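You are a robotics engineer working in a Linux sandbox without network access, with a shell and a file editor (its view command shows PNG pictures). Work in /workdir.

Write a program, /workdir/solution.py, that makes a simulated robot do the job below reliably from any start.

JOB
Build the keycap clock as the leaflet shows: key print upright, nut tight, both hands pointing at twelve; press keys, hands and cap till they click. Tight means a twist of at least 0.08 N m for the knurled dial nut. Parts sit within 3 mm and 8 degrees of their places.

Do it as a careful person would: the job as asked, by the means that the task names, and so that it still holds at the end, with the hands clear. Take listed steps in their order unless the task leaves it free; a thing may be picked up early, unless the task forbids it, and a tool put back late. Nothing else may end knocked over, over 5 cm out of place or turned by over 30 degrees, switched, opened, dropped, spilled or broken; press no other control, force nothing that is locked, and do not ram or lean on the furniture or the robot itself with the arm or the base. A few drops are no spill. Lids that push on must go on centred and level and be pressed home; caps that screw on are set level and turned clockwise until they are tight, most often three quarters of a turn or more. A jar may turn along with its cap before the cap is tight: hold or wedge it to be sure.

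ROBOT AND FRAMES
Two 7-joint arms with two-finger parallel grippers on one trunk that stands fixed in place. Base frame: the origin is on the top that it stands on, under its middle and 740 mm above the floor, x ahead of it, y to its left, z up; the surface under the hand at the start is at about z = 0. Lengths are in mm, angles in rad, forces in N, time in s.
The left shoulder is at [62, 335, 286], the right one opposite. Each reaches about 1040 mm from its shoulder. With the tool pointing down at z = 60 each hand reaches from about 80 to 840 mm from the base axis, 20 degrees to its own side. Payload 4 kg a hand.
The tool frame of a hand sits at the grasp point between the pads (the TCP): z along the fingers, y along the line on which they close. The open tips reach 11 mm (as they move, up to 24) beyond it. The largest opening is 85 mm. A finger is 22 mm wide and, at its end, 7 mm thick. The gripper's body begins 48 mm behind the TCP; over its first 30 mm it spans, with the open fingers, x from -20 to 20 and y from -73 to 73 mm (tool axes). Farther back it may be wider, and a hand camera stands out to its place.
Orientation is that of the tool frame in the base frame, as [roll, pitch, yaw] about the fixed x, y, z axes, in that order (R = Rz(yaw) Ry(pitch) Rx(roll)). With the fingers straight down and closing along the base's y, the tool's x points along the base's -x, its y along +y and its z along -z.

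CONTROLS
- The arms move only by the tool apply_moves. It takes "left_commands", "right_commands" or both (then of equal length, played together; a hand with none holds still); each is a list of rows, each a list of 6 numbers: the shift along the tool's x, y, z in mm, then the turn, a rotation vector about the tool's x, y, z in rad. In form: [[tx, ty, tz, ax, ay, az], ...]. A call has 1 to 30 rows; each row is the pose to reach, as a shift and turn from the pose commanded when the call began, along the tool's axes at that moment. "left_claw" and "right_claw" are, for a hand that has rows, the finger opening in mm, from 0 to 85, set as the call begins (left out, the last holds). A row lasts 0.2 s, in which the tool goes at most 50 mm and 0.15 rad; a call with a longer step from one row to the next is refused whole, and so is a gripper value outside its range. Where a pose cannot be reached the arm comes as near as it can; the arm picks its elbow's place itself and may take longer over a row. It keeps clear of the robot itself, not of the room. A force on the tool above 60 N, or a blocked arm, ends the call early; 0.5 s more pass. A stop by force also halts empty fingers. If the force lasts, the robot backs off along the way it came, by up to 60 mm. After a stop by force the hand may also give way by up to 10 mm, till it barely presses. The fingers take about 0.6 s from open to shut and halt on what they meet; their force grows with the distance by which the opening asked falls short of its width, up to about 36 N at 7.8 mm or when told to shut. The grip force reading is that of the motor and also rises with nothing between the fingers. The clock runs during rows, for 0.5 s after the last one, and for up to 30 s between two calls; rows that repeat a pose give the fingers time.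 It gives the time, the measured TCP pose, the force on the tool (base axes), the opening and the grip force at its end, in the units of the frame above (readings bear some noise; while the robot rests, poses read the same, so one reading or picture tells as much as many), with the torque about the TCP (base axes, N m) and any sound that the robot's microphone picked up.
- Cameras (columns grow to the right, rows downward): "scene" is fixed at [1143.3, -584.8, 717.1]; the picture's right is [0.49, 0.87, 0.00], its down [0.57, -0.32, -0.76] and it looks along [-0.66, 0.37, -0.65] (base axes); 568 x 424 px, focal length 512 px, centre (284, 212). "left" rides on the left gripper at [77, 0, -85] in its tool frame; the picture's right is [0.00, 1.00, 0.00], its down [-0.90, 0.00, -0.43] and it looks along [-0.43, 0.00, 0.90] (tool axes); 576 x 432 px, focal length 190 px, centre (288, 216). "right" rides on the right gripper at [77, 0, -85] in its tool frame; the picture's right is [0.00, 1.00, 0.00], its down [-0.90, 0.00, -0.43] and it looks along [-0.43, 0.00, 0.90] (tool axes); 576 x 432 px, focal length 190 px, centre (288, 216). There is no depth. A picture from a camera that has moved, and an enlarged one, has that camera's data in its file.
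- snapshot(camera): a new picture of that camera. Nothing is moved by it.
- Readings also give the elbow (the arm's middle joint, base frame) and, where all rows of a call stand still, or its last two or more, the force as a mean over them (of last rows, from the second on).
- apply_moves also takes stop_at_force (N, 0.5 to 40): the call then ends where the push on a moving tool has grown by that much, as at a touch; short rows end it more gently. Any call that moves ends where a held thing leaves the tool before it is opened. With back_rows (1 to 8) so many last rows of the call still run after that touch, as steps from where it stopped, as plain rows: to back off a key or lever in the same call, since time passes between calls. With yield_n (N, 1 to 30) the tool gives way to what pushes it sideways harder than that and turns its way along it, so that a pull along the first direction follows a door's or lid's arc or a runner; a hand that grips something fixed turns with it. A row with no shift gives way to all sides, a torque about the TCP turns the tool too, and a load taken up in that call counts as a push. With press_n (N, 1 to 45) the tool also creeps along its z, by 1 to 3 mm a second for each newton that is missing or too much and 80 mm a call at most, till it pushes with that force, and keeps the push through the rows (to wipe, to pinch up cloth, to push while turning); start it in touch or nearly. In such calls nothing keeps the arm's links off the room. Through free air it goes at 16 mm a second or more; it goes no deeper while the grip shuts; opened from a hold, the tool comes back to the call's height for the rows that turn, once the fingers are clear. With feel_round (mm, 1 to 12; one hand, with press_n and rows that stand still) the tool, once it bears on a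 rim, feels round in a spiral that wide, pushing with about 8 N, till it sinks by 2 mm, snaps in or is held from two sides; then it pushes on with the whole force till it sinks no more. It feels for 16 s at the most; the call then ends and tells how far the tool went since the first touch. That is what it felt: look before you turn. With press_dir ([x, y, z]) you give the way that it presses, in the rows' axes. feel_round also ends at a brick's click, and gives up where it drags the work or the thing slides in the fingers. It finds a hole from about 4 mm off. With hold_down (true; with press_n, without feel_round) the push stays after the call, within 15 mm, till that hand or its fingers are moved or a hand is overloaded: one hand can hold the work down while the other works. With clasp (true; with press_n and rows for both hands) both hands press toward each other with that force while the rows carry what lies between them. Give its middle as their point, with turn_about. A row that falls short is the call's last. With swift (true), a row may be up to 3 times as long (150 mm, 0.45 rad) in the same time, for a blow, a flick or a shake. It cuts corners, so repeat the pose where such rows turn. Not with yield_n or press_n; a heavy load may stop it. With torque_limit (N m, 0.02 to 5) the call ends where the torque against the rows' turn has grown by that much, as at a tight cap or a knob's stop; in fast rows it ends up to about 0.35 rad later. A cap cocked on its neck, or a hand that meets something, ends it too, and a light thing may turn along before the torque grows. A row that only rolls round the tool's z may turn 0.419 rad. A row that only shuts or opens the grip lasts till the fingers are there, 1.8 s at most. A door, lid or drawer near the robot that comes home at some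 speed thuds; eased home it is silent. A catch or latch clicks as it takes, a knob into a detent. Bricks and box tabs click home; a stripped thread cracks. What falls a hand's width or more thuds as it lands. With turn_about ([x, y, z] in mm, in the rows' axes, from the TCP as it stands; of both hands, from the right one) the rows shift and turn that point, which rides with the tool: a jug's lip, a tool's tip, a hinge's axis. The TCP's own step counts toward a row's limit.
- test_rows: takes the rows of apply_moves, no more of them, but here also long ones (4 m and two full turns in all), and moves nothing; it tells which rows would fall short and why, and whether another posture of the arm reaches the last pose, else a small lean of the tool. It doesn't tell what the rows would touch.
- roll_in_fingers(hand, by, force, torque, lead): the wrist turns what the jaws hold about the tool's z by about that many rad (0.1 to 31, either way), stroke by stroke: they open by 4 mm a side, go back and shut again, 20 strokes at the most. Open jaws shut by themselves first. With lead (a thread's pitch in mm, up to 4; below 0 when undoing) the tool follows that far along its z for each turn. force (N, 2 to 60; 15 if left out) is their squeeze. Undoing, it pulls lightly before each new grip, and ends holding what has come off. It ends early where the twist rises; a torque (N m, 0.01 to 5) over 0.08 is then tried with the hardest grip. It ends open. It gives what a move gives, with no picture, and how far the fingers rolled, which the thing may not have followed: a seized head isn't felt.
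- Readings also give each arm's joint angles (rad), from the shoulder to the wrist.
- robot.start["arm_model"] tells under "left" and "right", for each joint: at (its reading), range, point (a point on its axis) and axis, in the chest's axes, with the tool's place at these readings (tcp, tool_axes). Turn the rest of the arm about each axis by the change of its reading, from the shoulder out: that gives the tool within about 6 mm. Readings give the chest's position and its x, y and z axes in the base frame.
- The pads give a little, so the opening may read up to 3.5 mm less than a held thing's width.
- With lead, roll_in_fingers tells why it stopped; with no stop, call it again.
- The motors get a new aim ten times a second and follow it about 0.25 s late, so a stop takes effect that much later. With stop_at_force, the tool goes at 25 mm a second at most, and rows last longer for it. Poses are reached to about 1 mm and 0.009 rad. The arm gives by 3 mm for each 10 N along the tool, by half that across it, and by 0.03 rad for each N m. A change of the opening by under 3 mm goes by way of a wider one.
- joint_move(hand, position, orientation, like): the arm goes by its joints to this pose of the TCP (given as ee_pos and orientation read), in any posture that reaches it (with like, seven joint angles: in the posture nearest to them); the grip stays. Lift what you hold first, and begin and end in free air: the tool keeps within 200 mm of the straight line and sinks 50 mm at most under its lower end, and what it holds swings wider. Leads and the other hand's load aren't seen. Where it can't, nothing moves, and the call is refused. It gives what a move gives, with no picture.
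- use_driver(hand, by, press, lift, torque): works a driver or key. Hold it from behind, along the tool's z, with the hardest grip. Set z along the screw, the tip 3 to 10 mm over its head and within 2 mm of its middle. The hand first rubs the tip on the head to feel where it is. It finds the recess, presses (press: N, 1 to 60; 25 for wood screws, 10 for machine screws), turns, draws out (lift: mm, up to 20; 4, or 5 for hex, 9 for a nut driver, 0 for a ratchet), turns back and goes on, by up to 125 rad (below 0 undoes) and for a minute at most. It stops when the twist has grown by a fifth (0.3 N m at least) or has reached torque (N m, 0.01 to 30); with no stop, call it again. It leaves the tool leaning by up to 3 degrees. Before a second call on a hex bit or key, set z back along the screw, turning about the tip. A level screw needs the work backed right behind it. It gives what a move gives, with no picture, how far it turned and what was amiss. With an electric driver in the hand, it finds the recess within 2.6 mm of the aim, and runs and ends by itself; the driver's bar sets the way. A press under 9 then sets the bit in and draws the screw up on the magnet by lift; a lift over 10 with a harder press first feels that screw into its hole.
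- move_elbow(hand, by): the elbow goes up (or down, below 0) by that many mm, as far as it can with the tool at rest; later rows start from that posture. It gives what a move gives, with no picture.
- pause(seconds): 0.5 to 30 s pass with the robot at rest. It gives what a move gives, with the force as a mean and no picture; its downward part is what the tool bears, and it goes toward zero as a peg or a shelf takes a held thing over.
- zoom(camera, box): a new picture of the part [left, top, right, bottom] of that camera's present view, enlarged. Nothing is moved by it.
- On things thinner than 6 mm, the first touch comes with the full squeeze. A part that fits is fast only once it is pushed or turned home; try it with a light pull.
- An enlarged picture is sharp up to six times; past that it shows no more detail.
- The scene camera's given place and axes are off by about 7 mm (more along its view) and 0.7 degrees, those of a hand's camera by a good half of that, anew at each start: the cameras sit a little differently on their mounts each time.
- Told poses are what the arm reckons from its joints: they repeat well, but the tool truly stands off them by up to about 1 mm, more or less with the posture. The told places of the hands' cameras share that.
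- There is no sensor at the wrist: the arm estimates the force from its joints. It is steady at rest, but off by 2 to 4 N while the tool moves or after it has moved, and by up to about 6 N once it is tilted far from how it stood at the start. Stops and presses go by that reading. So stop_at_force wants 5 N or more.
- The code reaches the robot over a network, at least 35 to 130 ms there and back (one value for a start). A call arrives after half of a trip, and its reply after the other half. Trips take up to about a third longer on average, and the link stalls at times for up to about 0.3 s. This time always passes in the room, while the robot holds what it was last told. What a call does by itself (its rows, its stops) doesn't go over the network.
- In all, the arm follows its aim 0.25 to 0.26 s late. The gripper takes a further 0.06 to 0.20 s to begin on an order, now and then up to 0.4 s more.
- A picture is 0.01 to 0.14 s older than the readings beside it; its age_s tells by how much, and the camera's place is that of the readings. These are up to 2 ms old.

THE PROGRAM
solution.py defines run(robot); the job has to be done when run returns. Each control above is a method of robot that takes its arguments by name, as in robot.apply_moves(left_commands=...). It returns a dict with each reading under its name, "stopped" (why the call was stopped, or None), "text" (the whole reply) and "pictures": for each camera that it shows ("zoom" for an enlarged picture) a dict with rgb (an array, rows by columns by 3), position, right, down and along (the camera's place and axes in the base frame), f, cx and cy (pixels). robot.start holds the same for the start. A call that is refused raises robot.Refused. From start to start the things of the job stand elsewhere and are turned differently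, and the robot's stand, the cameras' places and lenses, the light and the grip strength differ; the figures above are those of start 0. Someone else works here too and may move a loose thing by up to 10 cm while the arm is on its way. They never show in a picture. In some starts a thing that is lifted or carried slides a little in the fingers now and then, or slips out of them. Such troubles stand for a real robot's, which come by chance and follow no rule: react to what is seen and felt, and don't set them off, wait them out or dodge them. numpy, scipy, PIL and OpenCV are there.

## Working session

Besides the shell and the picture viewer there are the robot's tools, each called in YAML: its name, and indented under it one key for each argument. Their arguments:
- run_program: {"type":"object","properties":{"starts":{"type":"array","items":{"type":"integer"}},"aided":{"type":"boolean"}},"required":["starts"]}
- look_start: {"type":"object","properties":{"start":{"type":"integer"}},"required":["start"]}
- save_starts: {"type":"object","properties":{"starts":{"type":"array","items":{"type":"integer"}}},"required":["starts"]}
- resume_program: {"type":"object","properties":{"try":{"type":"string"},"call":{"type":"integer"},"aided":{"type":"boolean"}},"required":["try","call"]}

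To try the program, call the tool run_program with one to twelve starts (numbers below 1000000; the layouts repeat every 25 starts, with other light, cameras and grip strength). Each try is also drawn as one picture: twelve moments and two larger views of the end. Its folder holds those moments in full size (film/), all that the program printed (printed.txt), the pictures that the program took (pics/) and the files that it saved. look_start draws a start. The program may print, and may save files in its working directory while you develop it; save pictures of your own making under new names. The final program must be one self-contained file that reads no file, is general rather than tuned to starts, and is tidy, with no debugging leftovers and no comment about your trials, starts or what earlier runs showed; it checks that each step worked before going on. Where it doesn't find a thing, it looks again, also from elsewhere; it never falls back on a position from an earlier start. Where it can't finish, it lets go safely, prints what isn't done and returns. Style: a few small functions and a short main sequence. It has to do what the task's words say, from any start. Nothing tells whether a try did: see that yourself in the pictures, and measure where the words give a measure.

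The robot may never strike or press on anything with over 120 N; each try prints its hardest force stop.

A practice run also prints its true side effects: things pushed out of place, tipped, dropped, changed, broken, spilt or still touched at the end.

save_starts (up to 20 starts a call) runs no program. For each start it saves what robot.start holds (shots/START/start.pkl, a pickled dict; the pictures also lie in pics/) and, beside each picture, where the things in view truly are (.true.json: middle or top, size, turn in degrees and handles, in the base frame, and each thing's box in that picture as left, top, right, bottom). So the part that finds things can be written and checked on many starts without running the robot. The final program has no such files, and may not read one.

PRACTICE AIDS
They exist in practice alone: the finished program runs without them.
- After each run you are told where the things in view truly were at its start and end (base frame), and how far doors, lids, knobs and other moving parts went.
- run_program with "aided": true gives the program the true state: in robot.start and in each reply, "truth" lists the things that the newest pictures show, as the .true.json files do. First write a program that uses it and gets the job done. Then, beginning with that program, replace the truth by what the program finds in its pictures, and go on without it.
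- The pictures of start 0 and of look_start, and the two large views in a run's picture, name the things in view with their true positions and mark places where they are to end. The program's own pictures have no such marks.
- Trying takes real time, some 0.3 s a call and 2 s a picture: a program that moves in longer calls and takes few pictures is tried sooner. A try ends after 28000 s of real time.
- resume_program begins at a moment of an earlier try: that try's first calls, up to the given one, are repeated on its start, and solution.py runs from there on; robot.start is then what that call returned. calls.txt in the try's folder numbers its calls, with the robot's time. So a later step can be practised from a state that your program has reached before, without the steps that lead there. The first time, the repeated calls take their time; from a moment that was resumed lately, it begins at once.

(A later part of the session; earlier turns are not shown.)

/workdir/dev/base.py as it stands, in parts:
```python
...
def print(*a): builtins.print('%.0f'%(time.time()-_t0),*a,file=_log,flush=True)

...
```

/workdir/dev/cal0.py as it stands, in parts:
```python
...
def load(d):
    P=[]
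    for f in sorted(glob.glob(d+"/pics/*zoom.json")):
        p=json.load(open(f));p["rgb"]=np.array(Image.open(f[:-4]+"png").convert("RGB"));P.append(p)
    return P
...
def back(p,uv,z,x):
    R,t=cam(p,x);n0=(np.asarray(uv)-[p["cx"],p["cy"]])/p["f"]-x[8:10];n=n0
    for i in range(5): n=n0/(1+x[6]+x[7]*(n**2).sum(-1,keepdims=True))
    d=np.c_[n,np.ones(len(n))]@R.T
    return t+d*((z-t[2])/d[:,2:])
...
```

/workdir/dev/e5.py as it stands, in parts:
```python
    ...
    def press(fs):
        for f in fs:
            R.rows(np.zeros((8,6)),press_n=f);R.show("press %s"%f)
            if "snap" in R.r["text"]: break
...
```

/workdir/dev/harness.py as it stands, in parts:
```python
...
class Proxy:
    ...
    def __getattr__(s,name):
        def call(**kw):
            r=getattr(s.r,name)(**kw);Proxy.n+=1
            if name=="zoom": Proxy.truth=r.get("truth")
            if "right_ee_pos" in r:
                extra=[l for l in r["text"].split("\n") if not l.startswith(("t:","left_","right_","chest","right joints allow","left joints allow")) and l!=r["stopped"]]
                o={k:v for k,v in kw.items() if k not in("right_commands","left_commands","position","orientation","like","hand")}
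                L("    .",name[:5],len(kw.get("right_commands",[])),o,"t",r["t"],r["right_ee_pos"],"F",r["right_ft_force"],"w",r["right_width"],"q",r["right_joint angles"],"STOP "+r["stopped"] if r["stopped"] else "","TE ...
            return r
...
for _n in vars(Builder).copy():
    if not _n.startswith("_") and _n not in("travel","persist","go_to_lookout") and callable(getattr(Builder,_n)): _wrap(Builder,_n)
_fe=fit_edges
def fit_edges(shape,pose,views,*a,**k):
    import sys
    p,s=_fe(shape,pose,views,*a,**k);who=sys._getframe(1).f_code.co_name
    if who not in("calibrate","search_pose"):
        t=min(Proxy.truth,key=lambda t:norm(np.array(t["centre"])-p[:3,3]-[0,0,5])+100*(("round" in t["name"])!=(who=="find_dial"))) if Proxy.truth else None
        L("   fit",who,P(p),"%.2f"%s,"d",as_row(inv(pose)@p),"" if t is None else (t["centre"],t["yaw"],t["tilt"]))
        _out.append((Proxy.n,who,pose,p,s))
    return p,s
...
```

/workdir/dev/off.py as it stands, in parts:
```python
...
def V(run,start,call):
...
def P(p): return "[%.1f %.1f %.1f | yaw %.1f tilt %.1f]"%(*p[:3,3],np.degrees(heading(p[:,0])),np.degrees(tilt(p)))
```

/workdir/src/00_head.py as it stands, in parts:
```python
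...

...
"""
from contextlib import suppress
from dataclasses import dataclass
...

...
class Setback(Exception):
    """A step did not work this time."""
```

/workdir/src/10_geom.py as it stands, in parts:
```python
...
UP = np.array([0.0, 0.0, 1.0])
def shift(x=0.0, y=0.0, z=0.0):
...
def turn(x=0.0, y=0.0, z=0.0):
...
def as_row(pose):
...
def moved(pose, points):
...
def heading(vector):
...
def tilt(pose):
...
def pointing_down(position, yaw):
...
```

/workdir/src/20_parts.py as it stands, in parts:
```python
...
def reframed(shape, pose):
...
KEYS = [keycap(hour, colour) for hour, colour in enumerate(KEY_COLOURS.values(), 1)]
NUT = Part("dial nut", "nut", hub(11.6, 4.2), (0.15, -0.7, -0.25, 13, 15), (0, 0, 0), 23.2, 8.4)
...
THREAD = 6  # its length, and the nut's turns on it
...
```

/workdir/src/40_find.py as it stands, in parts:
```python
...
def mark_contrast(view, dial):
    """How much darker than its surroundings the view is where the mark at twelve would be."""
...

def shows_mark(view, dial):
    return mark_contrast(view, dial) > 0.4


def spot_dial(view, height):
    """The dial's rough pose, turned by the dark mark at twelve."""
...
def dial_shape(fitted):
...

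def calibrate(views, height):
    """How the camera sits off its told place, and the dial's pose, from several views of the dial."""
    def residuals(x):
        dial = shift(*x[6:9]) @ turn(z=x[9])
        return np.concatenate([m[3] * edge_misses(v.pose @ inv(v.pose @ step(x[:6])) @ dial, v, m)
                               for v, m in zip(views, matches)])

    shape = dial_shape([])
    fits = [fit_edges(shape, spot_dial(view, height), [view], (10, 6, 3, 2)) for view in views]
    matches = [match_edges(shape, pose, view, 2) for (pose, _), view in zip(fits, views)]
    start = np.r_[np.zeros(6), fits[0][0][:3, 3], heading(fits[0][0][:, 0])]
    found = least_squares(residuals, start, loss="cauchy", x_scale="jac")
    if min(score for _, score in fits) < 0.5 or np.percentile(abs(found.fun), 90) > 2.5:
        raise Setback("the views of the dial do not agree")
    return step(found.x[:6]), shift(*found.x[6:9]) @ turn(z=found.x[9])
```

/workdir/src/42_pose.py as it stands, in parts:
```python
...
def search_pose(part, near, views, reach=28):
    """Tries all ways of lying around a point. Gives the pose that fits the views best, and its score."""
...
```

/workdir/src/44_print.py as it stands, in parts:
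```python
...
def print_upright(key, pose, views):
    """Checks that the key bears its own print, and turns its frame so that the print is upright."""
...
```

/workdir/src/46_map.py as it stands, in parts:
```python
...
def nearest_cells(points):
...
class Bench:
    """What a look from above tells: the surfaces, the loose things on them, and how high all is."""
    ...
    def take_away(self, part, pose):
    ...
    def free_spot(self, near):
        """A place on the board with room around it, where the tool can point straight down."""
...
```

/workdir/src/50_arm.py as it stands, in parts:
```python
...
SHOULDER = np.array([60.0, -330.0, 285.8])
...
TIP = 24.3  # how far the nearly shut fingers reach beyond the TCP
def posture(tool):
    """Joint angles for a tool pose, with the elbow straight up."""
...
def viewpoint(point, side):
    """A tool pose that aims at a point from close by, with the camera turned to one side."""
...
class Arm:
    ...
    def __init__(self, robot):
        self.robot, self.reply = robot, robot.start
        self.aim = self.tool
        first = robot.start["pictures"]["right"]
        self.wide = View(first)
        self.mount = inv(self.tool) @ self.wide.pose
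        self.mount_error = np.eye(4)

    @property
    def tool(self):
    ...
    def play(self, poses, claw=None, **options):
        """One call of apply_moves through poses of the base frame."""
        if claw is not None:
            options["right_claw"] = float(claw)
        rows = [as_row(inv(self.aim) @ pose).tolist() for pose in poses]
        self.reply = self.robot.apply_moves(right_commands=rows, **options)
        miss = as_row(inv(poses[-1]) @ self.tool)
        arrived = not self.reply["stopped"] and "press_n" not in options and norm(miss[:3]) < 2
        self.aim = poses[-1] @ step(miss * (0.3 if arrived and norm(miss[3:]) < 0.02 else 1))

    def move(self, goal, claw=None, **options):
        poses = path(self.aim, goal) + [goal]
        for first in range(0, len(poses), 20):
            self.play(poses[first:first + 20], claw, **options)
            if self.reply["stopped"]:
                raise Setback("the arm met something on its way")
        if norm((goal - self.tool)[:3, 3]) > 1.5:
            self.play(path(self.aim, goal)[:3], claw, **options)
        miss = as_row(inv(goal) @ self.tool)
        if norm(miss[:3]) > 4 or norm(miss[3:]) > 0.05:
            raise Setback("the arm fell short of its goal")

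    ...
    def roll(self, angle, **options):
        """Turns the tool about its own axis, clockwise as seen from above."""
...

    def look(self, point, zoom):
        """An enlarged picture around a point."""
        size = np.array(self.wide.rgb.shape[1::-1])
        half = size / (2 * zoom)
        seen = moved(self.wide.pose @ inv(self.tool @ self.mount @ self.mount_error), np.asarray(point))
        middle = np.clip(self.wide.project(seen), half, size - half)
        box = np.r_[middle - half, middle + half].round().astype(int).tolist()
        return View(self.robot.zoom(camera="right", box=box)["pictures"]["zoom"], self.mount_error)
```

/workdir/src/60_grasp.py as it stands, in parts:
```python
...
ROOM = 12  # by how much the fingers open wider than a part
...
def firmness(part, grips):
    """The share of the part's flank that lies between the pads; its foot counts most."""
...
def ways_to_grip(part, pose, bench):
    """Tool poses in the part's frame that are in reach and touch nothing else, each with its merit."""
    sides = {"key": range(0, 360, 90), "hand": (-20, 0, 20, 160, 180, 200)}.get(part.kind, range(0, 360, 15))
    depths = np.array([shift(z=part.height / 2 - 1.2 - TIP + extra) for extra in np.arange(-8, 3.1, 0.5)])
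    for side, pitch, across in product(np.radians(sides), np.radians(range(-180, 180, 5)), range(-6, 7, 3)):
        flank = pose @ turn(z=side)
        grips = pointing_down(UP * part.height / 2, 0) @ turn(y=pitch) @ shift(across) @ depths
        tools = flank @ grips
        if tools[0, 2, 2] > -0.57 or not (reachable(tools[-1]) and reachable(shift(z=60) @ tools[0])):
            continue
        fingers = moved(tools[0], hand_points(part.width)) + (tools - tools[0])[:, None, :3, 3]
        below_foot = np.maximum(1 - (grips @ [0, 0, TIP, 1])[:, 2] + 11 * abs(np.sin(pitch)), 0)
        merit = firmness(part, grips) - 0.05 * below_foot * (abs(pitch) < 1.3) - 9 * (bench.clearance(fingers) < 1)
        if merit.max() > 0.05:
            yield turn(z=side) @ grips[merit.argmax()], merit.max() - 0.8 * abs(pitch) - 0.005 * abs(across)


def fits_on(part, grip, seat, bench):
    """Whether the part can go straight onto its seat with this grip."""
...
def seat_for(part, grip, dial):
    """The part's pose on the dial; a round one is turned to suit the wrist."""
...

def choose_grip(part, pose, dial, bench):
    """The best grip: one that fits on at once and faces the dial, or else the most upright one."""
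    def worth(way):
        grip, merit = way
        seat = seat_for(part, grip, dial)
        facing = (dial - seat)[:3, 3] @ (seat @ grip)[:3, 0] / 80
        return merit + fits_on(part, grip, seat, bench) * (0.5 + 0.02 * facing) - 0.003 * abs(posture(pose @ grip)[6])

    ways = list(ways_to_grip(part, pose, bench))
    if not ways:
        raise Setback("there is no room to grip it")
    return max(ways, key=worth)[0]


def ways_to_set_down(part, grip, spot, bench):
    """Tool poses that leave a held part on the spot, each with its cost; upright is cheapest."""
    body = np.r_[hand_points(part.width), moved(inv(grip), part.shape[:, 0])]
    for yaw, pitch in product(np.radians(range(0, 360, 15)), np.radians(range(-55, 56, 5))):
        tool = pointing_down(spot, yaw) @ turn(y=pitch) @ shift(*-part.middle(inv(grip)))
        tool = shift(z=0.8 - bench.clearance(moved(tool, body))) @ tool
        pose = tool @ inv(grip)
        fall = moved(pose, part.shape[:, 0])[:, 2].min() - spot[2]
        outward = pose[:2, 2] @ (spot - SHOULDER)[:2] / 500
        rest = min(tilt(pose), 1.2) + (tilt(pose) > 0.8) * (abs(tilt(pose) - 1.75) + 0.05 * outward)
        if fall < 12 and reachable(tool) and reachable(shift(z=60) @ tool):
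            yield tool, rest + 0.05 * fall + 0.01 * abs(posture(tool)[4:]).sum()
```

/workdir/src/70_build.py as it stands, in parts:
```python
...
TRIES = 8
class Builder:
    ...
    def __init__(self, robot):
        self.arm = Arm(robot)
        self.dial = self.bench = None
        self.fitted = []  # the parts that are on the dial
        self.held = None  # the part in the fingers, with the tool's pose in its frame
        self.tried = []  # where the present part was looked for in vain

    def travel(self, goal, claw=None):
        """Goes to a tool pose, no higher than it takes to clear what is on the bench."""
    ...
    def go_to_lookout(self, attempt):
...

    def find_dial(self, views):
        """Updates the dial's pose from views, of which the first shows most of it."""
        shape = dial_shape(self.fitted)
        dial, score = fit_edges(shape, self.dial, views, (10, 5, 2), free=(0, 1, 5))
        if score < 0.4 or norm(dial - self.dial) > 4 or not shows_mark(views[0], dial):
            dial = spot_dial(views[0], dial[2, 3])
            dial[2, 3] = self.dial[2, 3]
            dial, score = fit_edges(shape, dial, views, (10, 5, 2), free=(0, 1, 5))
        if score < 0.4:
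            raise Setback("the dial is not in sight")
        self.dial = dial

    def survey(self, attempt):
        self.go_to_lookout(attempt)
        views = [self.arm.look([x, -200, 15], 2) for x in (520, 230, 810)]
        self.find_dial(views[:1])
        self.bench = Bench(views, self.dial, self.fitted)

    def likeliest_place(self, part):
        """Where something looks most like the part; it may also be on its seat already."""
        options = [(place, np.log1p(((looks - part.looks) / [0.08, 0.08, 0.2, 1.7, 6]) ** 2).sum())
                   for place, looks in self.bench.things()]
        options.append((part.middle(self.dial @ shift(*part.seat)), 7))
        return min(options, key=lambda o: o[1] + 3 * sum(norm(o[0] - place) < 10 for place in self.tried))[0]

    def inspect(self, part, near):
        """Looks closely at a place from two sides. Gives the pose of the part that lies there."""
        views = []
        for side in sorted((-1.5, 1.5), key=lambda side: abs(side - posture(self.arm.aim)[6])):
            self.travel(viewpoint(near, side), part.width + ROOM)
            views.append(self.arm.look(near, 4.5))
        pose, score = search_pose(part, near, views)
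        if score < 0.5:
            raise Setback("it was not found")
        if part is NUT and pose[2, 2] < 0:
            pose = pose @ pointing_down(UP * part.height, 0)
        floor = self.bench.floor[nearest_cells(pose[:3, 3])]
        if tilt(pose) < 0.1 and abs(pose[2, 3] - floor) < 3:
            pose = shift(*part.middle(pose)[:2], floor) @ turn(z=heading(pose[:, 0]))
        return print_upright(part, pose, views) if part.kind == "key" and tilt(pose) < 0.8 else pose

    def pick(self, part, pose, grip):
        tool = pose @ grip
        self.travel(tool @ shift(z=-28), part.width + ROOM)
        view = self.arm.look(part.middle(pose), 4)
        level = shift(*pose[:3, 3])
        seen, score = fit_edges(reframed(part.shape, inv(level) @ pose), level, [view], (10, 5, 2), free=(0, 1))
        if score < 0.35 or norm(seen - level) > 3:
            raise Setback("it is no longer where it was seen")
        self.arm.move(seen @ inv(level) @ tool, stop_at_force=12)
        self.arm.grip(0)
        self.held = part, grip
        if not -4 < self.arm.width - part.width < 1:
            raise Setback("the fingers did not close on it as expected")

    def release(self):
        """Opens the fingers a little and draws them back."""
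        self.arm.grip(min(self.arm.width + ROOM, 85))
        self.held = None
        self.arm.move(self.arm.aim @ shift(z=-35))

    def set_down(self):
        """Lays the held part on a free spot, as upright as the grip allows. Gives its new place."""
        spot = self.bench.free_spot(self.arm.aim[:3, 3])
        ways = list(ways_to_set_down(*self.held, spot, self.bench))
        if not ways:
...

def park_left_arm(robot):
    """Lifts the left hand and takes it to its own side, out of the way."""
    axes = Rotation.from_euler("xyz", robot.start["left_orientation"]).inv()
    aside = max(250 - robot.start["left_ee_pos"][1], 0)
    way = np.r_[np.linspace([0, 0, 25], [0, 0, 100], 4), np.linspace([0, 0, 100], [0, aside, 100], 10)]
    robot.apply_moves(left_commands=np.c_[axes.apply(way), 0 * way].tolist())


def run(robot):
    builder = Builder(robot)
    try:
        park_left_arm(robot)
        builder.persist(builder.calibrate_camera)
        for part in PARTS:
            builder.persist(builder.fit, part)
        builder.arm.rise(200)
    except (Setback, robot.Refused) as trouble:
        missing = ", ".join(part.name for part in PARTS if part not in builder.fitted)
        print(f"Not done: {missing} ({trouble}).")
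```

```bash
cd /workdir && python - <<'EOF'
import re
def sub(path, old, new):
    s=open(path).read(); assert s.count(old)==1,(path,old,s.count(old)); open(path,"w").write(s.replace(old,new))
sub("src/00_head.py","from contextlib","import re\nfrom contextlib")
sub("src/40_find.py",'''def shows_mark(view, dial):
    return mark_contrast(view, dial) > 0.4


''','')
sub("src/40_find.py",'''def calibrate(views, height):''','''def track_dial(guesses, views, fitted):
    """The dial's exact pose, which has to be close to one of the guesses."""
    fits = [fit_edges(dial_shape(fitted), guess, views, (10, 5, 2), free=(0, 1, 5)) for guess in guesses]
    dial, score = max(fits, key=itemgetter(1))
    if score < 0.45:
        raise Setback("the dial is not where it was")
    return dial


def find_dial(last, view, fitted):
    """The dial's pose from a view of the whole bench, whether or not it has been moved."""
    with suppress(Setback):
        dial = track_dial([last], [view], fitted)
        if norm(dial - last) < 4 and mark_contrast(view, dial) > 0.3:
            return dial
    rough = spot_dial(view, last[2, 3])
    return track_dial([shift(z=last[2, 3] - rough[2, 3]) @ rough], [view], fitted)


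def calibrate(views, height):''')

sub("src/50_arm.py",'''        self.mount_error = np.eye(4)
''','''        self.mount_error = np.eye(4)
        self.clicked = False
''')
sub("src/50_arm.py",'''        miss = as_row(inv(poses[-1]) @ self.tool)
        arrived''','''        self.clicked |= bool(re.search("heard:.*(snap|click)", self.reply["text"]))
        miss = as_row(inv(poses[-1]) @ self.tool)
        arrived''')
sub("src/50_arm.py",'''                raise Setback("the arm met something on its way")''','''                raise Setback(self.reply["stopped"])''')
sub("src/50_arm.py",'''    def look(self, point, zoom):''','''    def press(self, *forces):
        """Presses with one force after the other, till there is a click. Tells whether there was."""
        for force in forces:
            if not self.clicked:
                self.play([self.aim] * 6, press_n=force)
        return self.clicked

    def look(self, point, zoom):''')

s=open("src/60_grasp.py").read()
s=s.replace('"hand": (-20, 0, 20, 160, 180, 200)','"hand": (90, 270)')
s=s.replace('''            yield turn(z=side) @ grips[merit.argmax()], merit.max() - 0.8 * abs(pitch) - 0.005 * abs(across)''',
'''            worth = merit.max() - 5 * max(0.35 - merit.max(), 0) - 0.8 * abs(pitch) - 0.005 * abs(across)
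            yield turn(z=side) @ grips[merit.argmax()], worth''')
a=s.index("def choose_grip");b=s.index("def ways_to_set_down")
s=s[:a]+'''def choose_grip(part, pose, dial, bench):
    """The tool's pose for the best grip, in the base frame and in the frame of the held part.

    Best is a grip that fits on at once and faces the dial, then the most upright one. Where there is
    no room for a square grip, the fingers come askew and turn the part as they shut.
    """
    middle, options = shift(*part.middle(pose)), []
    for skew in (0, 0.17, 0.35, 0.6):
        for axis in np.r_[np.eye(3), -np.eye(3)] if skew else [UP]:
            turned = middle @ turn(*skew * axis) @ inv(middle) @ pose
            for grip, merit in ways_to_grip(part, turned, bench):
                seat = seat_for(part, grip, dial)
                facing = (dial - seat)[:3, 3] @ (seat @ grip)[:3, 0] / 80
                merit += fits_on(part, grip, seat, bench) * (0.5 + 0.02 * facing)
                options.append((merit - skew - 0.003 * abs(posture(turned @ grip)[6]), turned @ grip, grip))
        if any(firmness(part, grip[None]) > 0.35 for _, _, grip in options):
            break
    if not options:
        raise Setback("there is no room to grip it")
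    return max(options, key=itemgetter(0))[1:]


'''+s[b:]
open("src/60_grasp.py","w").write(s)

s=open("src/70_build.py").read()
a=s.index("    def find_dial");b=s.index("    def likeliest_place")
s=s[:a]+'''    def survey(self, attempt):
        self.go_to_lookout(attempt)
        views = [self.arm.look([x, -200, 15], 2) for x in (520, 230, 810)]
        self.dial = find_dial(self.dial, views[0], self.fitted)
        self.bench = Bench(views, self.dial, self.fitted)

    def seat(self, part):
        return self.dial @ shift(*part.seat)

    def look_at_dial(self, point):
        """Updates the dial's pose from close by. Gives an enlarged view of a point."""
        views = [self.arm.look(self.dial[:3, 3], 1.2), self.arm.look(point, 3.5)]
        self.dial = track_dial([self.dial], views, self.fitted)
        return views[1]

'''+s[b:]
s=s.replace("part.middle(self.dial @ shift(*part.seat))","part.middle(self.seat(part))")
s=s.replace('''        self.tried = []  # where the present part was looked for in vain
''','''        self.tried = []  # where the present part was looked for in vain
        self.nut_turns = 0.0
''')
a=s.index("    def inspect");b=s.index("def park_left_arm")
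s=s[:a]+'''    def inspect(self, part, near):
        """Looks closely at a place from two sides. Gives the pose of the part that lies there."""
        views = []
        self.tried.append(near)
        for side in sorted((-1.5, 1.5), key=lambda side: abs(side - posture(self.arm.aim)[6])):
            self.travel(viewpoint(near, side), part.width + ROOM)
            views.append(self.arm.look(near, 4.5))
        pose, score = search_pose(part, near, views)
        taken = [other.middle(self.seat(other)) for other in self.fitted]
        if score < 0.5 or any(norm(part.middle(pose) - place) < 6 for place in taken):
            raise Setback("it was not found")
        if part is NUT and pose[2, 2] < 0:
            pose = pose @ pointing_down(UP * part.height, 0)
        floor = self.bench.floor[nearest_cells(pose[:3, 3])]
        if tilt(pose) < 0.1 and abs(pose[2, 3] - floor) < 3:
            pose = shift(*part.middle(pose)[:2], floor) @ turn(z=heading(pose[:, 0]))
        if part.kind == "key" and tilt(pose) < 0.8:
            pose = print_upright(part, pose, views)
        self.tried.pop()
        return pose

    def pick(self, part, pose, tool, grip):
        self.travel(tool @ shift(z=-28), part.width + ROOM)
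        view = self.arm.look(part.middle(pose), 4)
        level = shift(*pose[:3, 3])
        seen, score = fit_edges(reframed(part.shape, inv(level) @ pose), level, [view], (10, 5, 2), free=(0, 1))
        if score < 0.35 or norm(seen - level) > 3:
            raise Setback("it is no longer where it was seen")
        self.arm.move(seen @ inv(level) @ tool, stop_at_force=12)
        self.arm.grip(0)
        self.held = part, grip
        if not -4 < self.arm.width - part.width < 1:
            raise Setback("the fingers did not close on it as expected")

    def release(self):
        """Opens the fingers a little and draws them back."""
        self.arm.grip(min(self.arm.width + ROOM, 85))
        self.held = None
        self.arm.move(self.arm.aim @ shift(z=-35))

    def set_down(self):
        """Lays the held part on a free spot, as upright as the grip allows. Gives its new place."""
        spot = self.bench.free_spot(self.arm.aim[:3, 3])
        ways = list(ways_to_set_down(*self.held, spot, self.bench))
        if not ways:
            raise Setback("there is no room to set it down")
        tool = min(ways, key=itemgetter(1))[0]
        self.travel(shift(z=15) @ tool)
        self.arm.play([tool], stop_at_force=8)
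        self.release()
        return spot + 6 * UP

    def fetch(self, part):
        """Takes the part from above, first laying it down anew as often as that takes."""
        near = self.likeliest_place(part)
        for _ in range(6):
            pose = self.inspect(part, near)
            self.bench.take_away(part, pose)
            tool, grip = choose_grip(part, pose, self.dial, self.bench)
            self.pick(part, pose, tool, grip)
            squarely = tilt(pose) < 0.1 and np.allclose(pose @ grip, tool)
            if squarely and fits_on(part, grip, seat_for(part, grip, self.dial), self.bench):
                return
            near = self.set_down()
        raise Setback("it would not stand upright")

    def lower(self, part, gap):
        """Lines the held part up and lowers it to a gap over its seat. Gives the tool's pose at the seat."""
        grip = self.held[1]
        above = shift(z=20 if part.kind == "key" else 46 - part.seat[2])
        self.travel(above @ seat_for(part, grip, self.dial) @ grip)
        expected = self.arm.tool @ inv(grip)
        view = self.look_at_dial(part.middle(expected))
        pose, score = fit_edges(part.shape, expected, [view], (8, 4, 2))
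        home = seat_for(part, grip, self.dial) @ grip
        self.arm.move(above @ home)
        self.arm.clicked = False
        self.arm.play([shift(z=gap) @ home], stop_at_force=6)
        if self.arm.width < 6:
            raise Setback("it slipped out of the fingers")
        return home

    def press_on(self, part):
        """Presses the part home, no harder than it takes to click: in the grip, or else from above."""
        home = self.lower(part, 3)
        if not self.arm.press(5, 7, 9) and self.arm.tool[2, 3] > home[2, 3] + 2.5:
            raise Setback("it does not go on")
        self.arm.press(11, 14)
        self.release()
        if not self.arm.clicked:
            top = pointing_down(moved(self.seat(part), (part.height + TIP) * UP), heading(home[:, 0]))
            self.arm.move(shift(z=12) @ top, 9 if part.kind == "hand" else 1)
            self.arm.play([shift(z=3) @ top], stop_at_force=6)
            self.arm.press(5, 8, 11, 14, 18, 22)
            self.release()
        if not self.arm.clicked:
            raise Setback("it did not click")

    def set_on_thread(self, part):
        home = self.lower(part, THREAD + 2)
        self.arm.press(5, 6)
        height = self.arm.tool[2, 3] - home[2, 3]
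        self.release()
        if height > THREAD + 2:
            raise Setback("it did not reach its thread")

    def fit(self, part, attempt):
        self.survey(attempt)
        if self.held:
            self.set_down()
            self.survey(attempt)
        self.fetch(part)
        (self.set_on_thread if part is NUT else self.press_on)(part)
        self.fitted.append(part)
        self.tried.clear()

    def grip_nut(self):
        """Grips the nut on its thread, with the wrist turned back as far as it goes."""
        place = moved(self.dial, (TIP + 2 + max(THREAD - self.nut_turns, 0)) * UP)
        self.arm.grip(NUT.width + ROOM)
        self.arm.move(pointing_down(place, heading(place - SHOULDER) + np.pi - 2.75), stop_at_force=12)
        self.arm.grip(0)
        if not -4 < self.arm.width - NUT.width < 1:
            raise Setback("the fingers did not close on the nut")

    def tighten_nut(self, attempt):
        """Runs the nut down in long strokes, then in short ones till the whole dial turns along."""
        if attempt:
            self.survey(attempt)
            self.travel(viewpoint(self.dial[:3, 3], 0), NUT.width + ROOM)
        while self.nut_turns < THREAD + 2:
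            if self.arm.width > NUT.width + 1 or posture(self.arm.tool)[6] < -2.4:
                self.grip_nut()
            free = 2 * np.pi * (THREAD - 0.6 - self.nut_turns)
            stroke = min(max(free, 0.25), posture(self.arm.tool)[6] + 2.75)
            self.arm.roll(stroke, press_n=3)
            self.nut_turns += stroke / (2 * np.pi)
            before, view = self.dial, self.arm.look(self.dial[:3, 3], 1.2)
            self.dial = track_dial([before @ turn(z=-0.07 * i) for i in range(5)], [view], self.fitted)
            if heading((inv(before) @ self.dial)[:, 0]) < -0.04:
                return self.release()
        raise Setback("it did not get tight")

    def check(self, part, attempt):
        """Looks whether the part sits in its place, and again from other sides if in doubt."""
        if attempt:
            self.survey(attempt)
            self.travel(viewpoint(part.middle(self.seat(part)), attempt % 5 - 2), 60)
        view = self.look_at_dial(self.seat(part)[:3, 3])
        pose, score = fit_edges(part.shape, self.seat(part), [view], (8, 4, 2), free=(2, 5))
        miss = as_row(inv(self.seat(part)) @ pose)
        if score < 0.4 or abs(miss[2]) > 2 or (part.kind in ("key", "hand") and abs(miss[5]) > 0.1):
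            raise Setback("it does not sit in its place")

    def persist(self, action, *arguments):
        """Tries a step till it works. After a setback the fingers keep only a part that they carry."""
        for attempt in range(TRIES):
            try:
                if attempt and not (self.held and self.arm.width > 6):
                    self.release()
                return action(*arguments, attempt)
            except Setback:
                if attempt == TRIES - 1:
                    raise


'''+s[b:]
s=s.replace('''            builder.persist(builder.fit, part)
''','''            builder.persist(builder.fit, part)
            if part is NUT:
                builder.persist(builder.tighten_nut)
            builder.persist(builder.check, part)
''')
open("src/70_build.py","w").write(s)
EOF
cat > dev/t5.py <<'EOF'
from off import *
place=np.array([520,-150,60.])
for d in (-2.75,2.75,0.3): print(posture(pointing_down(place,heading(place-SHOULDER)+d)))
vs=[V(15,3,c) for c in (93,94,95)]
pose,dial=pickle.load(open("tmp/lean.pkl","rb"))
b=Bench(vs,dial,KEYS[:2]);b.take_away(KEYS[2],pose)
t0=time.time();tool,grip=choose_grip(KEYS[2],pose,dial,b);print(P(tool),P(grip),firmness(KEYS[2],grip[None]),as_row(inv(pose@grip)@tool),time.time()-t0)
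EOF
python dev/t5.py; grep -m3 -E "#49[345] " runs/015_start2/log.txt | sed -E 's/.* q /q /'
```

```text
[ 0.37  0.73  0.    1.66 -0.    0.75 -2.75]
[ 0.37  0.73  0.    1.66 -0.    0.75  2.75]
[0.37 0.73 0.   1.66 0.   0.75 0.3 ]
[820.2 -333.6 29.8 | yaw -86.8 tilt 168.3] [0.0 6.2 26.8 | yaw -90.0 tilt 155.0] [0.72] [-0.1   3.47  0.28  0.17  0.01 -0.02] 1.1016943454742432
q [0.079, 0.78, -0.475, 1.656, 0.457, 0.82, -0.384]  
q [0.077, 0.78, -0.476, 1.656, 0.454, 0.82, -0.382]  
q [0.504, 0.721, 0.206, 1.674, -0.195, 0.764, -2.203]  
```

```bash
cd /workdir && sed -i 's/heading(place - SHOULDER) + np.pi - 2.75/heading(place - SHOULDER) + 2.75/' src/70_build.py && python - <<'EOF'
s=open("dev/harness.py").read()
s=s.replace('"w",r["right_width"],"q"','"M",r["right_moment"][2],"w",r["right_width"],"q"')
s=s.replace('(who=="find_dial")','(who=="track_dial")').replace('("travel","persist","go_to_lookout")','("travel","persist","go_to_lookout","seat","look_at_dial")')
open("dev/harness.py","w").write(s)
EOF
cat src/*.py dev/harness.py > solution.py; python -c "import ast;ast.parse(open('solution.py').read())"; nproc
```

```text
2
```

run_program:
  starts: [0,2,3,6,8,11]
  aided: true

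```text
start 0: the program ran to its end; ended at 1127 s after 751 calls; force stops 0; side effects: none; picture: runs/016_start0/film.png
truly, at the start (base frame, mm): round clock dial middle [526.0, -135.0, 38.0], turned 2.0 degrees; function keycap middle [707.0, -159.0, 16.0], turned -38.0 degrees; function keycap middle [322.0, -296.0, 16.0], turned 172.0 degrees; function keycap middle [823.0, -278.0, 16.0], turned 52.0 degrees; function keycap middle [164.0, -198.0, 16.0], turned -52.0 degrees; function keycap middle [371.0, -262.0, 16.0], turned -13.0 degrees; function keycap middle [770.0, -181.0, 16.0], turned 133.0 degrees; function keycap middle [324.0, -149.0, 16.0], turned 19.0 degrees; function keycap middle [831.0, -201.0, 16.0], turned -88.0 degrees; function keycap middle [674.0, -299.0, 16.0], turned -9.0 degrees; function keycap middle [402.0, -215.0, 16.0], turned 54.0 degrees; function keycap middle [750.0, -246.0, 16.0], turned 4.0 degrees; function keycap middle [160.0, -257.0, 16.0], turned -153.0 degrees; knurled dial nut middle [367.0, -46.0, 14.0], turned 125.0 degrees; hour hand middle [294.0, -68.0, 13.0], turned 24.0 degrees; minute hand middle [678.0, -52.0, 13.0], turned 178.0 degrees
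truly, at the end (base frame, mm): round clock dial middle [531.0, -138.0, 38.0], turned -14.0 degrees; function keycap middle [584.0, -89.0, 40.0], turned -13.0 degrees; function keycap middle [605.0, -125.0, 40.0], turned -14.0 degrees; function keycap middle [606.0, -166.0, 40.0], turned -14.0 degrees; function keycap middle [586.0, -202.0, 40.0], turned -14.0 degrees; function keycap middle [551.0, -224.0, 40.0], turned -14.0 degrees; function keycap middle [510.0, -225.0, 40.0], turned -14.0 degrees; function keycap middle [473.0, -205.0, 40.0], turned -14.0 degrees; function keycap middle [452.0, -170.0, 40.0], turned -14.0 degrees; function keycap middle [451.0, -128.0, 40.0], turned -14.0 degrees; function keycap middle [471.0, -92.0, 40.0], turned -14.0 degrees; function keycap middle [506.0, -70.0, 40.0], turned -14.0 degrees; function keycap middle [547.0, -69.0, 40.0], turned -13.0 degrees; knurled dial nut middle [528.0, -147.0, 38.0], turned 86.0 degrees; hour hand middle [533.0, -129.0, 48.0], turned -14.0 degrees; minute hand middle [536.0, -119.0, 57.0], turned -14.0 degrees

start 2: the program ran to its end; ended at 974 s after 679 calls; force stops 0; side effects: none; picture: runs/016_start2/film.png
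truly, at the start (base frame, mm): round clock dial middle [520.0, -140.0, 38.0], turned 0.0 degrees; function keycap middle [709.0, -131.0, 16.0], turned -176.0 degrees; function keycap middle [299.0, -276.0, 16.0], turned -6.0 degrees; function keycap middle [767.0, -239.0, 16.0], turned 112.0 degrees; function keycap middle [209.0, -178.0, 16.0], turned -72.0 degrees; function keycap middle [364.0, -314.0, 16.0], turned -36.0 degrees; function keycap middle [750.0, -128.0, 16.0], turned 179.0 degrees; function keycap middle [272.0, -194.0, 16.0], turned -5.0 degrees; function keycap middle [818.0, -167.0, 16.0], turned -84.0 degrees; function keycap middle [677.0, -288.0, 16.0], turned 151.0 degrees; function keycap middle [358.0, -134.0, 16.0], turned 77.0 degrees; function keycap middle [730.0, -235.0, 16.0], turned -54.0 degrees; function keycap middle [261.0, -362.0, 7.0], turned -140.0 degrees; knurled dial nut middle [321.0, -53.0, 14.0], turned -25.0 degrees; hour hand middle [263.0, -61.0, 13.0], turned -64.0 degrees; minute hand middle [732.0, -52.0, 13.0], turned -32.0 degrees
truly, at the end (base frame, mm): round clock dial middle [522.0, -143.0, 38.0], turned -17.0 degrees; function keycap middle [578.0, -98.0, 40.0], turned -17.0 degrees; function keycap middle [597.0, -135.0, 40.0], turned -17.0 degrees; function keycap middle [596.0, -176.0, 40.0], turned -17.0 degrees; function keycap middle [574.0, -211.0, 40.0], turned -17.0 degrees; function keycap middle [537.0, -230.0, 40.0], turned -17.0 degrees; function keycap middle [496.0, -229.0, 40.0], turned -17.0 degrees; function keycap middle [461.0, -207.0, 40.0], turned -18.0 degrees; function keycap middle [441.0, -170.0, 40.0], turned -16.0 degrees; function keycap middle [443.0, -129.0, 40.0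], turned -17.0 degrees; function keycap middle [465.0, -94.0, 40.0], turned -17.0 degrees; function keycap middle [502.0, -74.0, 40.0], turned -17.0 degrees; function keycap middle [543.0, -76.0, 40.0], turned -17.0 degrees; knurled dial nut middle [519.0, -152.0, 38.0], turned -63.0 degrees; hour hand middle [525.0, -135.0, 48.0], turned -17.0 degrees; minute hand middle [528.0, -124.0, 57.0], turned -17.0 degrees

start 3: the program ran to its end; ended at 1177 s after 777 calls; force stops 0; side effects: none; picture: runs/016_start3/film.png
truly, at the start (base frame, mm): round clock dial middle [530.0, -141.0, 38.0], turned 2.0 degrees; function keycap middle [703.0, -195.0, 16.0], turned 33.0 degrees; function keycap middle [298.0, -326.0, 16.0], turned -70.0 degrees; function keycap middle [824.0, -329.0, 10.0], turned -88.0 degrees; function keycap middle [203.0, -234.0, 16.0], turned 3.0 degrees; function keycap middle [368.0, -356.0, 8.0], turned -152.0 degrees; function keycap middle [772.0, -213.0, 16.0], turned 144.0 degrees; function keycap middle [257.0, -198.0, 16.0], turned 118.0 degrees; function keycap middle [875.0, -195.0, 16.0], turned -150.0 degrees; function keycap middle [759.0, -352.0, 7.0], turned -47.0 degrees; function keycap middle [393.0, -177.0, 16.0], turned 142.0 degrees; function keycap middle [755.0, -252.0, 16.0], turned 4.0 degrees; function keycap middle [227.0, -268.0, 16.0], turned -8.0 degrees; knurled dial nut middle [389.0, -96.0, 14.0], turned 156.0 degrees; hour hand middle [292.0, -66.0, 13.0], turned 121.0 degrees; minute hand middle [747.0, -81.0, 13.0], turned -28.0 degrees
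truly, at the end (base frame, mm): round clock dial middle [532.0, -136.0, 38.0], turned -2.0 degrees; function keycap middle [575.0, -78.0, 40.0], turned -3.0 degrees; function keycap middle [603.0, -108.0, 40.0], turned -2.0 degrees; function keycap middle [612.0, -149.0, 40.0], turned -3.0 degrees; function keycap middle [600.0, -188.0, 40.0], turned -3.0 degrees; function keycap middle [569.0, -216.0, 40.0], turned -2.0 degrees; function keycap middle [529.0, -225.0, 40.0], turned -2.0 degrees; function keycap middle [489.0, -213.0, 40.0], turned -3.0 degrees; function keycap middle [461.0, -182.0, 40.0], turned -2.0 degrees; function keycap middle [452.0, -142.0, 40.0], turned -3.0 degrees; function keycap middle [464.0, -103.0, 40.0], turned -3.0 degrees; function keycap middle [495.0, -74.0, 40.0], turned -3.0 degrees; function keycap middle [535.0, -65.0, 40.0], turned -2.0 degrees; knurled dial nut middle [532.0, -145.0, 38.0], turned 140.0 degrees; hour hand middle [533.0, -127.0, 48.0], turned -3.0 degrees; minute hand middle [533.0, -116.0, 57.0], turned -2.0 degrees

start 6: the program ran to its end; ended at 1065 s after 725 calls; force stops 0; side effects: none; picture: runs/016_start6/film.png
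truly, at the start (base frame, mm): round clock dial middle [527.0, -131.0, 38.0], turned -174.0 degrees; function keycap middle [664.0, -194.0, 16.0], turned 5.0 degrees; function keycap middle [276.0, -229.0, 16.0], turned -85.0 degrees; function keycap middle [807.0, -228.0, 16.0], turned 83.0 degrees; function keycap middle [248.0, -169.0, 16.0], turned 14.0 degrees; function keycap middle [357.0, -247.0, 16.0], turned -22.0 degrees; function keycap middle [760.0, -209.0, 16.0], turned 126.0 degrees; function keycap middle [318.0, -190.0, 16.0], turned -108.0 degrees; function keycap middle [798.0, -184.0, 16.0], turned 26.0 degrees; function keycap middle [668.0, -344.0, 7.0], turned 91.0 degrees; function keycap middle [368.0, -170.0, 16.0], turned -10.0 degrees; function keycap middle [757.0, -325.0, 12.0], turned -39.0 degrees; function keycap middle [224.0, -341.0, 7.0], turned -90.0 degrees; knurled dial nut middle [370.0, -121.0, 14.0], turned -175.0 degrees; hour hand middle [279.0, -71.0, 13.0], turned -1.0 degrees; minute hand middle [711.0, -143.0, 13.0], turned -75.0 degrees
truly, at the end (base frame, mm): round clock dial middle [531.0, -123.0, 38.0], turned 172.0 degrees; function keycap middle [483.0, -177.0, 40.0], turned 172.0 degrees; function keycap middle [458.0, -144.0, 40.0], turned 172.0 degrees; function keycap middle [453.0, -103.0, 40.0], turned 172.0 degrees; function keycap middle [469.0, -64.0, 40.0], turned 172.0 degrees; function keycap middle [502.0, -40.0, 40.0], turned 172.0 degrees; function keycap middle [544.0, -34.0, 40.0], turned 172.0 degrees; function keycap middle [582.0, -51.0, 40.0], turned 171.0 degrees; function keycap middle [607.0, -84.0, 40.0], turned 171.0 degrees; function keycap middle [612.0, -125.0, 40.0], turned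 171.0 degrees; function keycap middle [596.0, -163.0, 40.0], turned 172.0 degrees; function keycap middle [563.0, -188.0, 40.0], turned 172.0 degrees; function keycap middle [522.0, -193.0, 40.0], turned 171.0 degrees; knurled dial nut middle [533.0, -114.0, 38.0], turned 154.0 degrees; hour hand middle [530.0, -132.0, 48.0], turned 172.0 degrees; minute hand middle [528.0, -143.0, 57.0], turned 172.0 degrees

start 8: the program ran to its end; ended at 1178 s after 779 calls; force stops 0; side effects: none; picture: runs/016_start8/film.png
truly, at the start (base frame, mm): round clock dial middle [520.0, -140.0, 38.0], turned 0.0 degrees; function keycap middle [703.0, -216.0, 16.0], turned -129.0 degrees; function keycap middle [290.0, -319.0, 16.0], turned 8.0 degrees; function keycap middle [826.0, -287.0, 16.0], turned 37.0 degrees; function keycap middle [233.0, -247.0, 16.0], turned 151.0 degrees; function keycap middle [327.0, -307.0, 16.0], turned 165.0 degrees; function keycap middle [740.0, -190.0, 16.0], turned 8.0 degrees; function keycap middle [270.0, -231.0, 16.0], turned -54.0 degrees; function keycap middle [856.0, -231.0, 16.0], turned -77.0 degrees; function keycap middle [679.0, -350.0, 8.0], turned 116.0 degrees; function keycap middle [384.0, -210.0, 16.0], turned -71.0 degrees; function keycap middle [750.0, -268.0, 16.0], turned 146.0 degrees; function keycap middle [222.0, -329.0, 16.0], turned -129.0 degrees; knurled dial nut middle [352.0, -135.0, 14.0], turned -58.0 degrees; hour hand middle [244.0, -117.0, 13.0], turned -100.0 degrees; minute hand middle [750.0, -129.0, 13.0], turned -8.0 degrees
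truly, at the end (base frame, mm): round clock dial middle [524.0, -142.0, 38.0], turned -9.0 degrees; function keycap middle [573.0, -89.0, 40.0], turned -9.0 degrees; function keycap middle [597.0, -122.0, 40.0], turned -9.0 degrees; function keycap middle [601.0, -164.0, 40.0], turned -8.0 degrees; function keycap middle [585.0, -201.0, 40.0], turned -9.0 degrees; function keycap middle [551.0, -226.0, 40.0], turned -9.0 degrees; function keycap middle [510.0, -230.0, 40.0], turned -9.0 degrees; function keycap middle [472.0, -213.0, 40.0], turned -9.0 degrees; function keycap middle [448.0, -180.0, 40.0], turned -9.0 degrees; function keycap middle [443.0, -139.0, 40.0], turned -8.0 degrees; function keycap middle [460.0, -101.0, 40.0], turned -9.0 degrees; function keycap middle [494.0, -77.0, 40.0], turned -9.0 degrees; function keycap middle [535.0, -72.0, 40.0], turned -9.0 degrees; knurled dial nut middle [522.0, -151.0, 38.0], turned -77.0 degrees; hour hand middle [525.0, -133.0, 48.0], turned -8.0 degrees; minute hand middle [527.0, -122.0, 57.0], turned -9.0 degrees

start 11: the program ran to its end; ended at 1176 s after 825 calls; force stops 0; side effects: none; picture: runs/016_start11/film.png
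truly, at the start (base frame, mm): round clock dial middle [525.0, -138.0, 38.0], turned -1.0 degrees; function keycap middle [704.0, -205.0, 16.0], turned 79.0 degrees; function keycap middle [300.0, -337.0, 8.0], turned -164.0 degrees; function keycap middle [829.0, -276.0, 16.0], turned 158.0 degrees; function keycap middle [269.0, -217.0, 16.0], turned -155.0 degrees; function keycap middle [389.0, -315.0, 16.0], turned 10.0 degrees; function keycap middle [738.0, -133.0, 16.0], turned -52.0 degrees; function keycap middle [305.0, -184.0, 16.0], turned 2.0 degrees; function keycap middle [864.0, -193.0, 16.0], turned -176.0 degrees; function keycap middle [663.0, -275.0, 16.0], turned -82.0 degrees; function keycap middle [352.0, -197.0, 16.0], turned -109.0 degrees; function keycap middle [744.0, -261.0, 16.0], turned 1.0 degrees; function keycap middle [189.0, -346.0, 7.0], turned -21.0 degrees; knurled dial nut middle [356.0, -95.0, 14.0], turned -1.0 degrees; hour hand middle [219.0, -98.0, 13.0], turned 92.0 degrees; minute hand middle [741.0, -77.0, 13.0], turned -116.0 degrees
truly, at the end (base frame, mm): round clock dial middle [528.0, -137.0, 38.0], turned -9.0 degrees; function keycap middle [576.0, -84.0, 40.0], turned -9.0 degrees; function keycap middle [601.0, -118.0, 40.0], turned -9.0 degrees; function keycap middle [605.0, -159.0, 40.0], turned -9.0 degrees; function keycap middle [589.0, -197.0, 40.0], turned -9.0 degrees; function keycap middle [555.0, -221.0, 40.0], turned -9.0 degrees; function keycap middle [514.0, -226.0, 40.0], turned -9.0 degrees; function keycap middle [476.0, -209.0, 40.0], turned -9.0 degrees; function keycap middle [452.0, -175.0, 40.0], turned -9.0 degrees; function keycap middle [447.0, -134.0, 40.0], turned -9.0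 degrees; function keycap middle [464.0, -96.0, 40.0], turned -9.0 degrees; function keycap middle [497.0, -72.0, 40.0], turned -10.0 degrees; function keycap middle [539.0, -67.0, 40.0], turned -8.0 degrees; knurled dial nut middle [526.0, -146.0, 38.0], turned -17.0 degrees; hour hand middle [526.0, -128.0, 48.0], turned 2.0 degrees; minute hand middle [531.0, -118.0, 57.0], turned -9.0 degrees
```

```bash
cd /workdir && for s in 0 2 3 6 8 11; do echo "== $s $(cat runs/016_start$s/printed.txt) $(tail -1 runs/016_start$s/log.txt)"; grep SETB runs/016_start$s/log.txt | sed -E 's/^ *[0-9]+ //; s/\[[^]]*\]//g' | cut -c1-130; grep -o "TEXT.*" runs/016_start$s/log.txt | sort | uniq -c | cut -c1-150; done
```

```text
== 0  1182 #751 END
#139 SETBACK in release (-) stopped in row 2 (right hand): the held thing left the tool; the commanded pose is now the measured on
      1 TEXT ['heard: pop']
     16 TEXT ['heard: snap']
== 2   977 #679 END
     15 TEXT ['heard: snap']
== 3  1214 #777 END
#102 SETBACK in inspect (-,key F3,) it was not found
     15 TEXT ['heard: snap']
== 6  1046 #725 END
#59 SETBACK in pick (-,key F2,,,) it is no longer where it was seen
#73 SETBACK in inspect (-,key F2,) it was not found
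#306 SETBACK in set_down (-) stopped in row 6 (right hand): the held thing left the tool; the commanded pose is now the measured o
#319 SETBACK in inspect (-,key F8,) it was not found
     15 TEXT ['heard: snap']
== 8  1176 #779 END
#640 SETBACK in pick (-,hour hand,,,) it is no longer where it was seen
#654 SETBACK in inspect (-,hour hand,) it was not found
#718 SETBACK in survey (-,0) the dial is not in sight
#731 SETBACK in inspect (-,cap,) it was not found
     15 TEXT ['heard: snap']
== 11  1134 #825 END
#180 SETBACK in press_on (-,key F4) it does not go on
#204 SETBACK in inspect (-,key F4,) the print is not the expected one
#218 SETBACK in inspect (-,key F4,) the print is not the expected one
#381 SETBACK in press_on (-,key F8) it does not go on
#405 SETBACK in inspect (-,key F8,) the print is not the expected one
#773 SETBACK in survey (-,0) the dial is not in sight
#780 SETBACK in survey (-,1) the dial is not in sight
     15 TEXT ['heard: snap']
```

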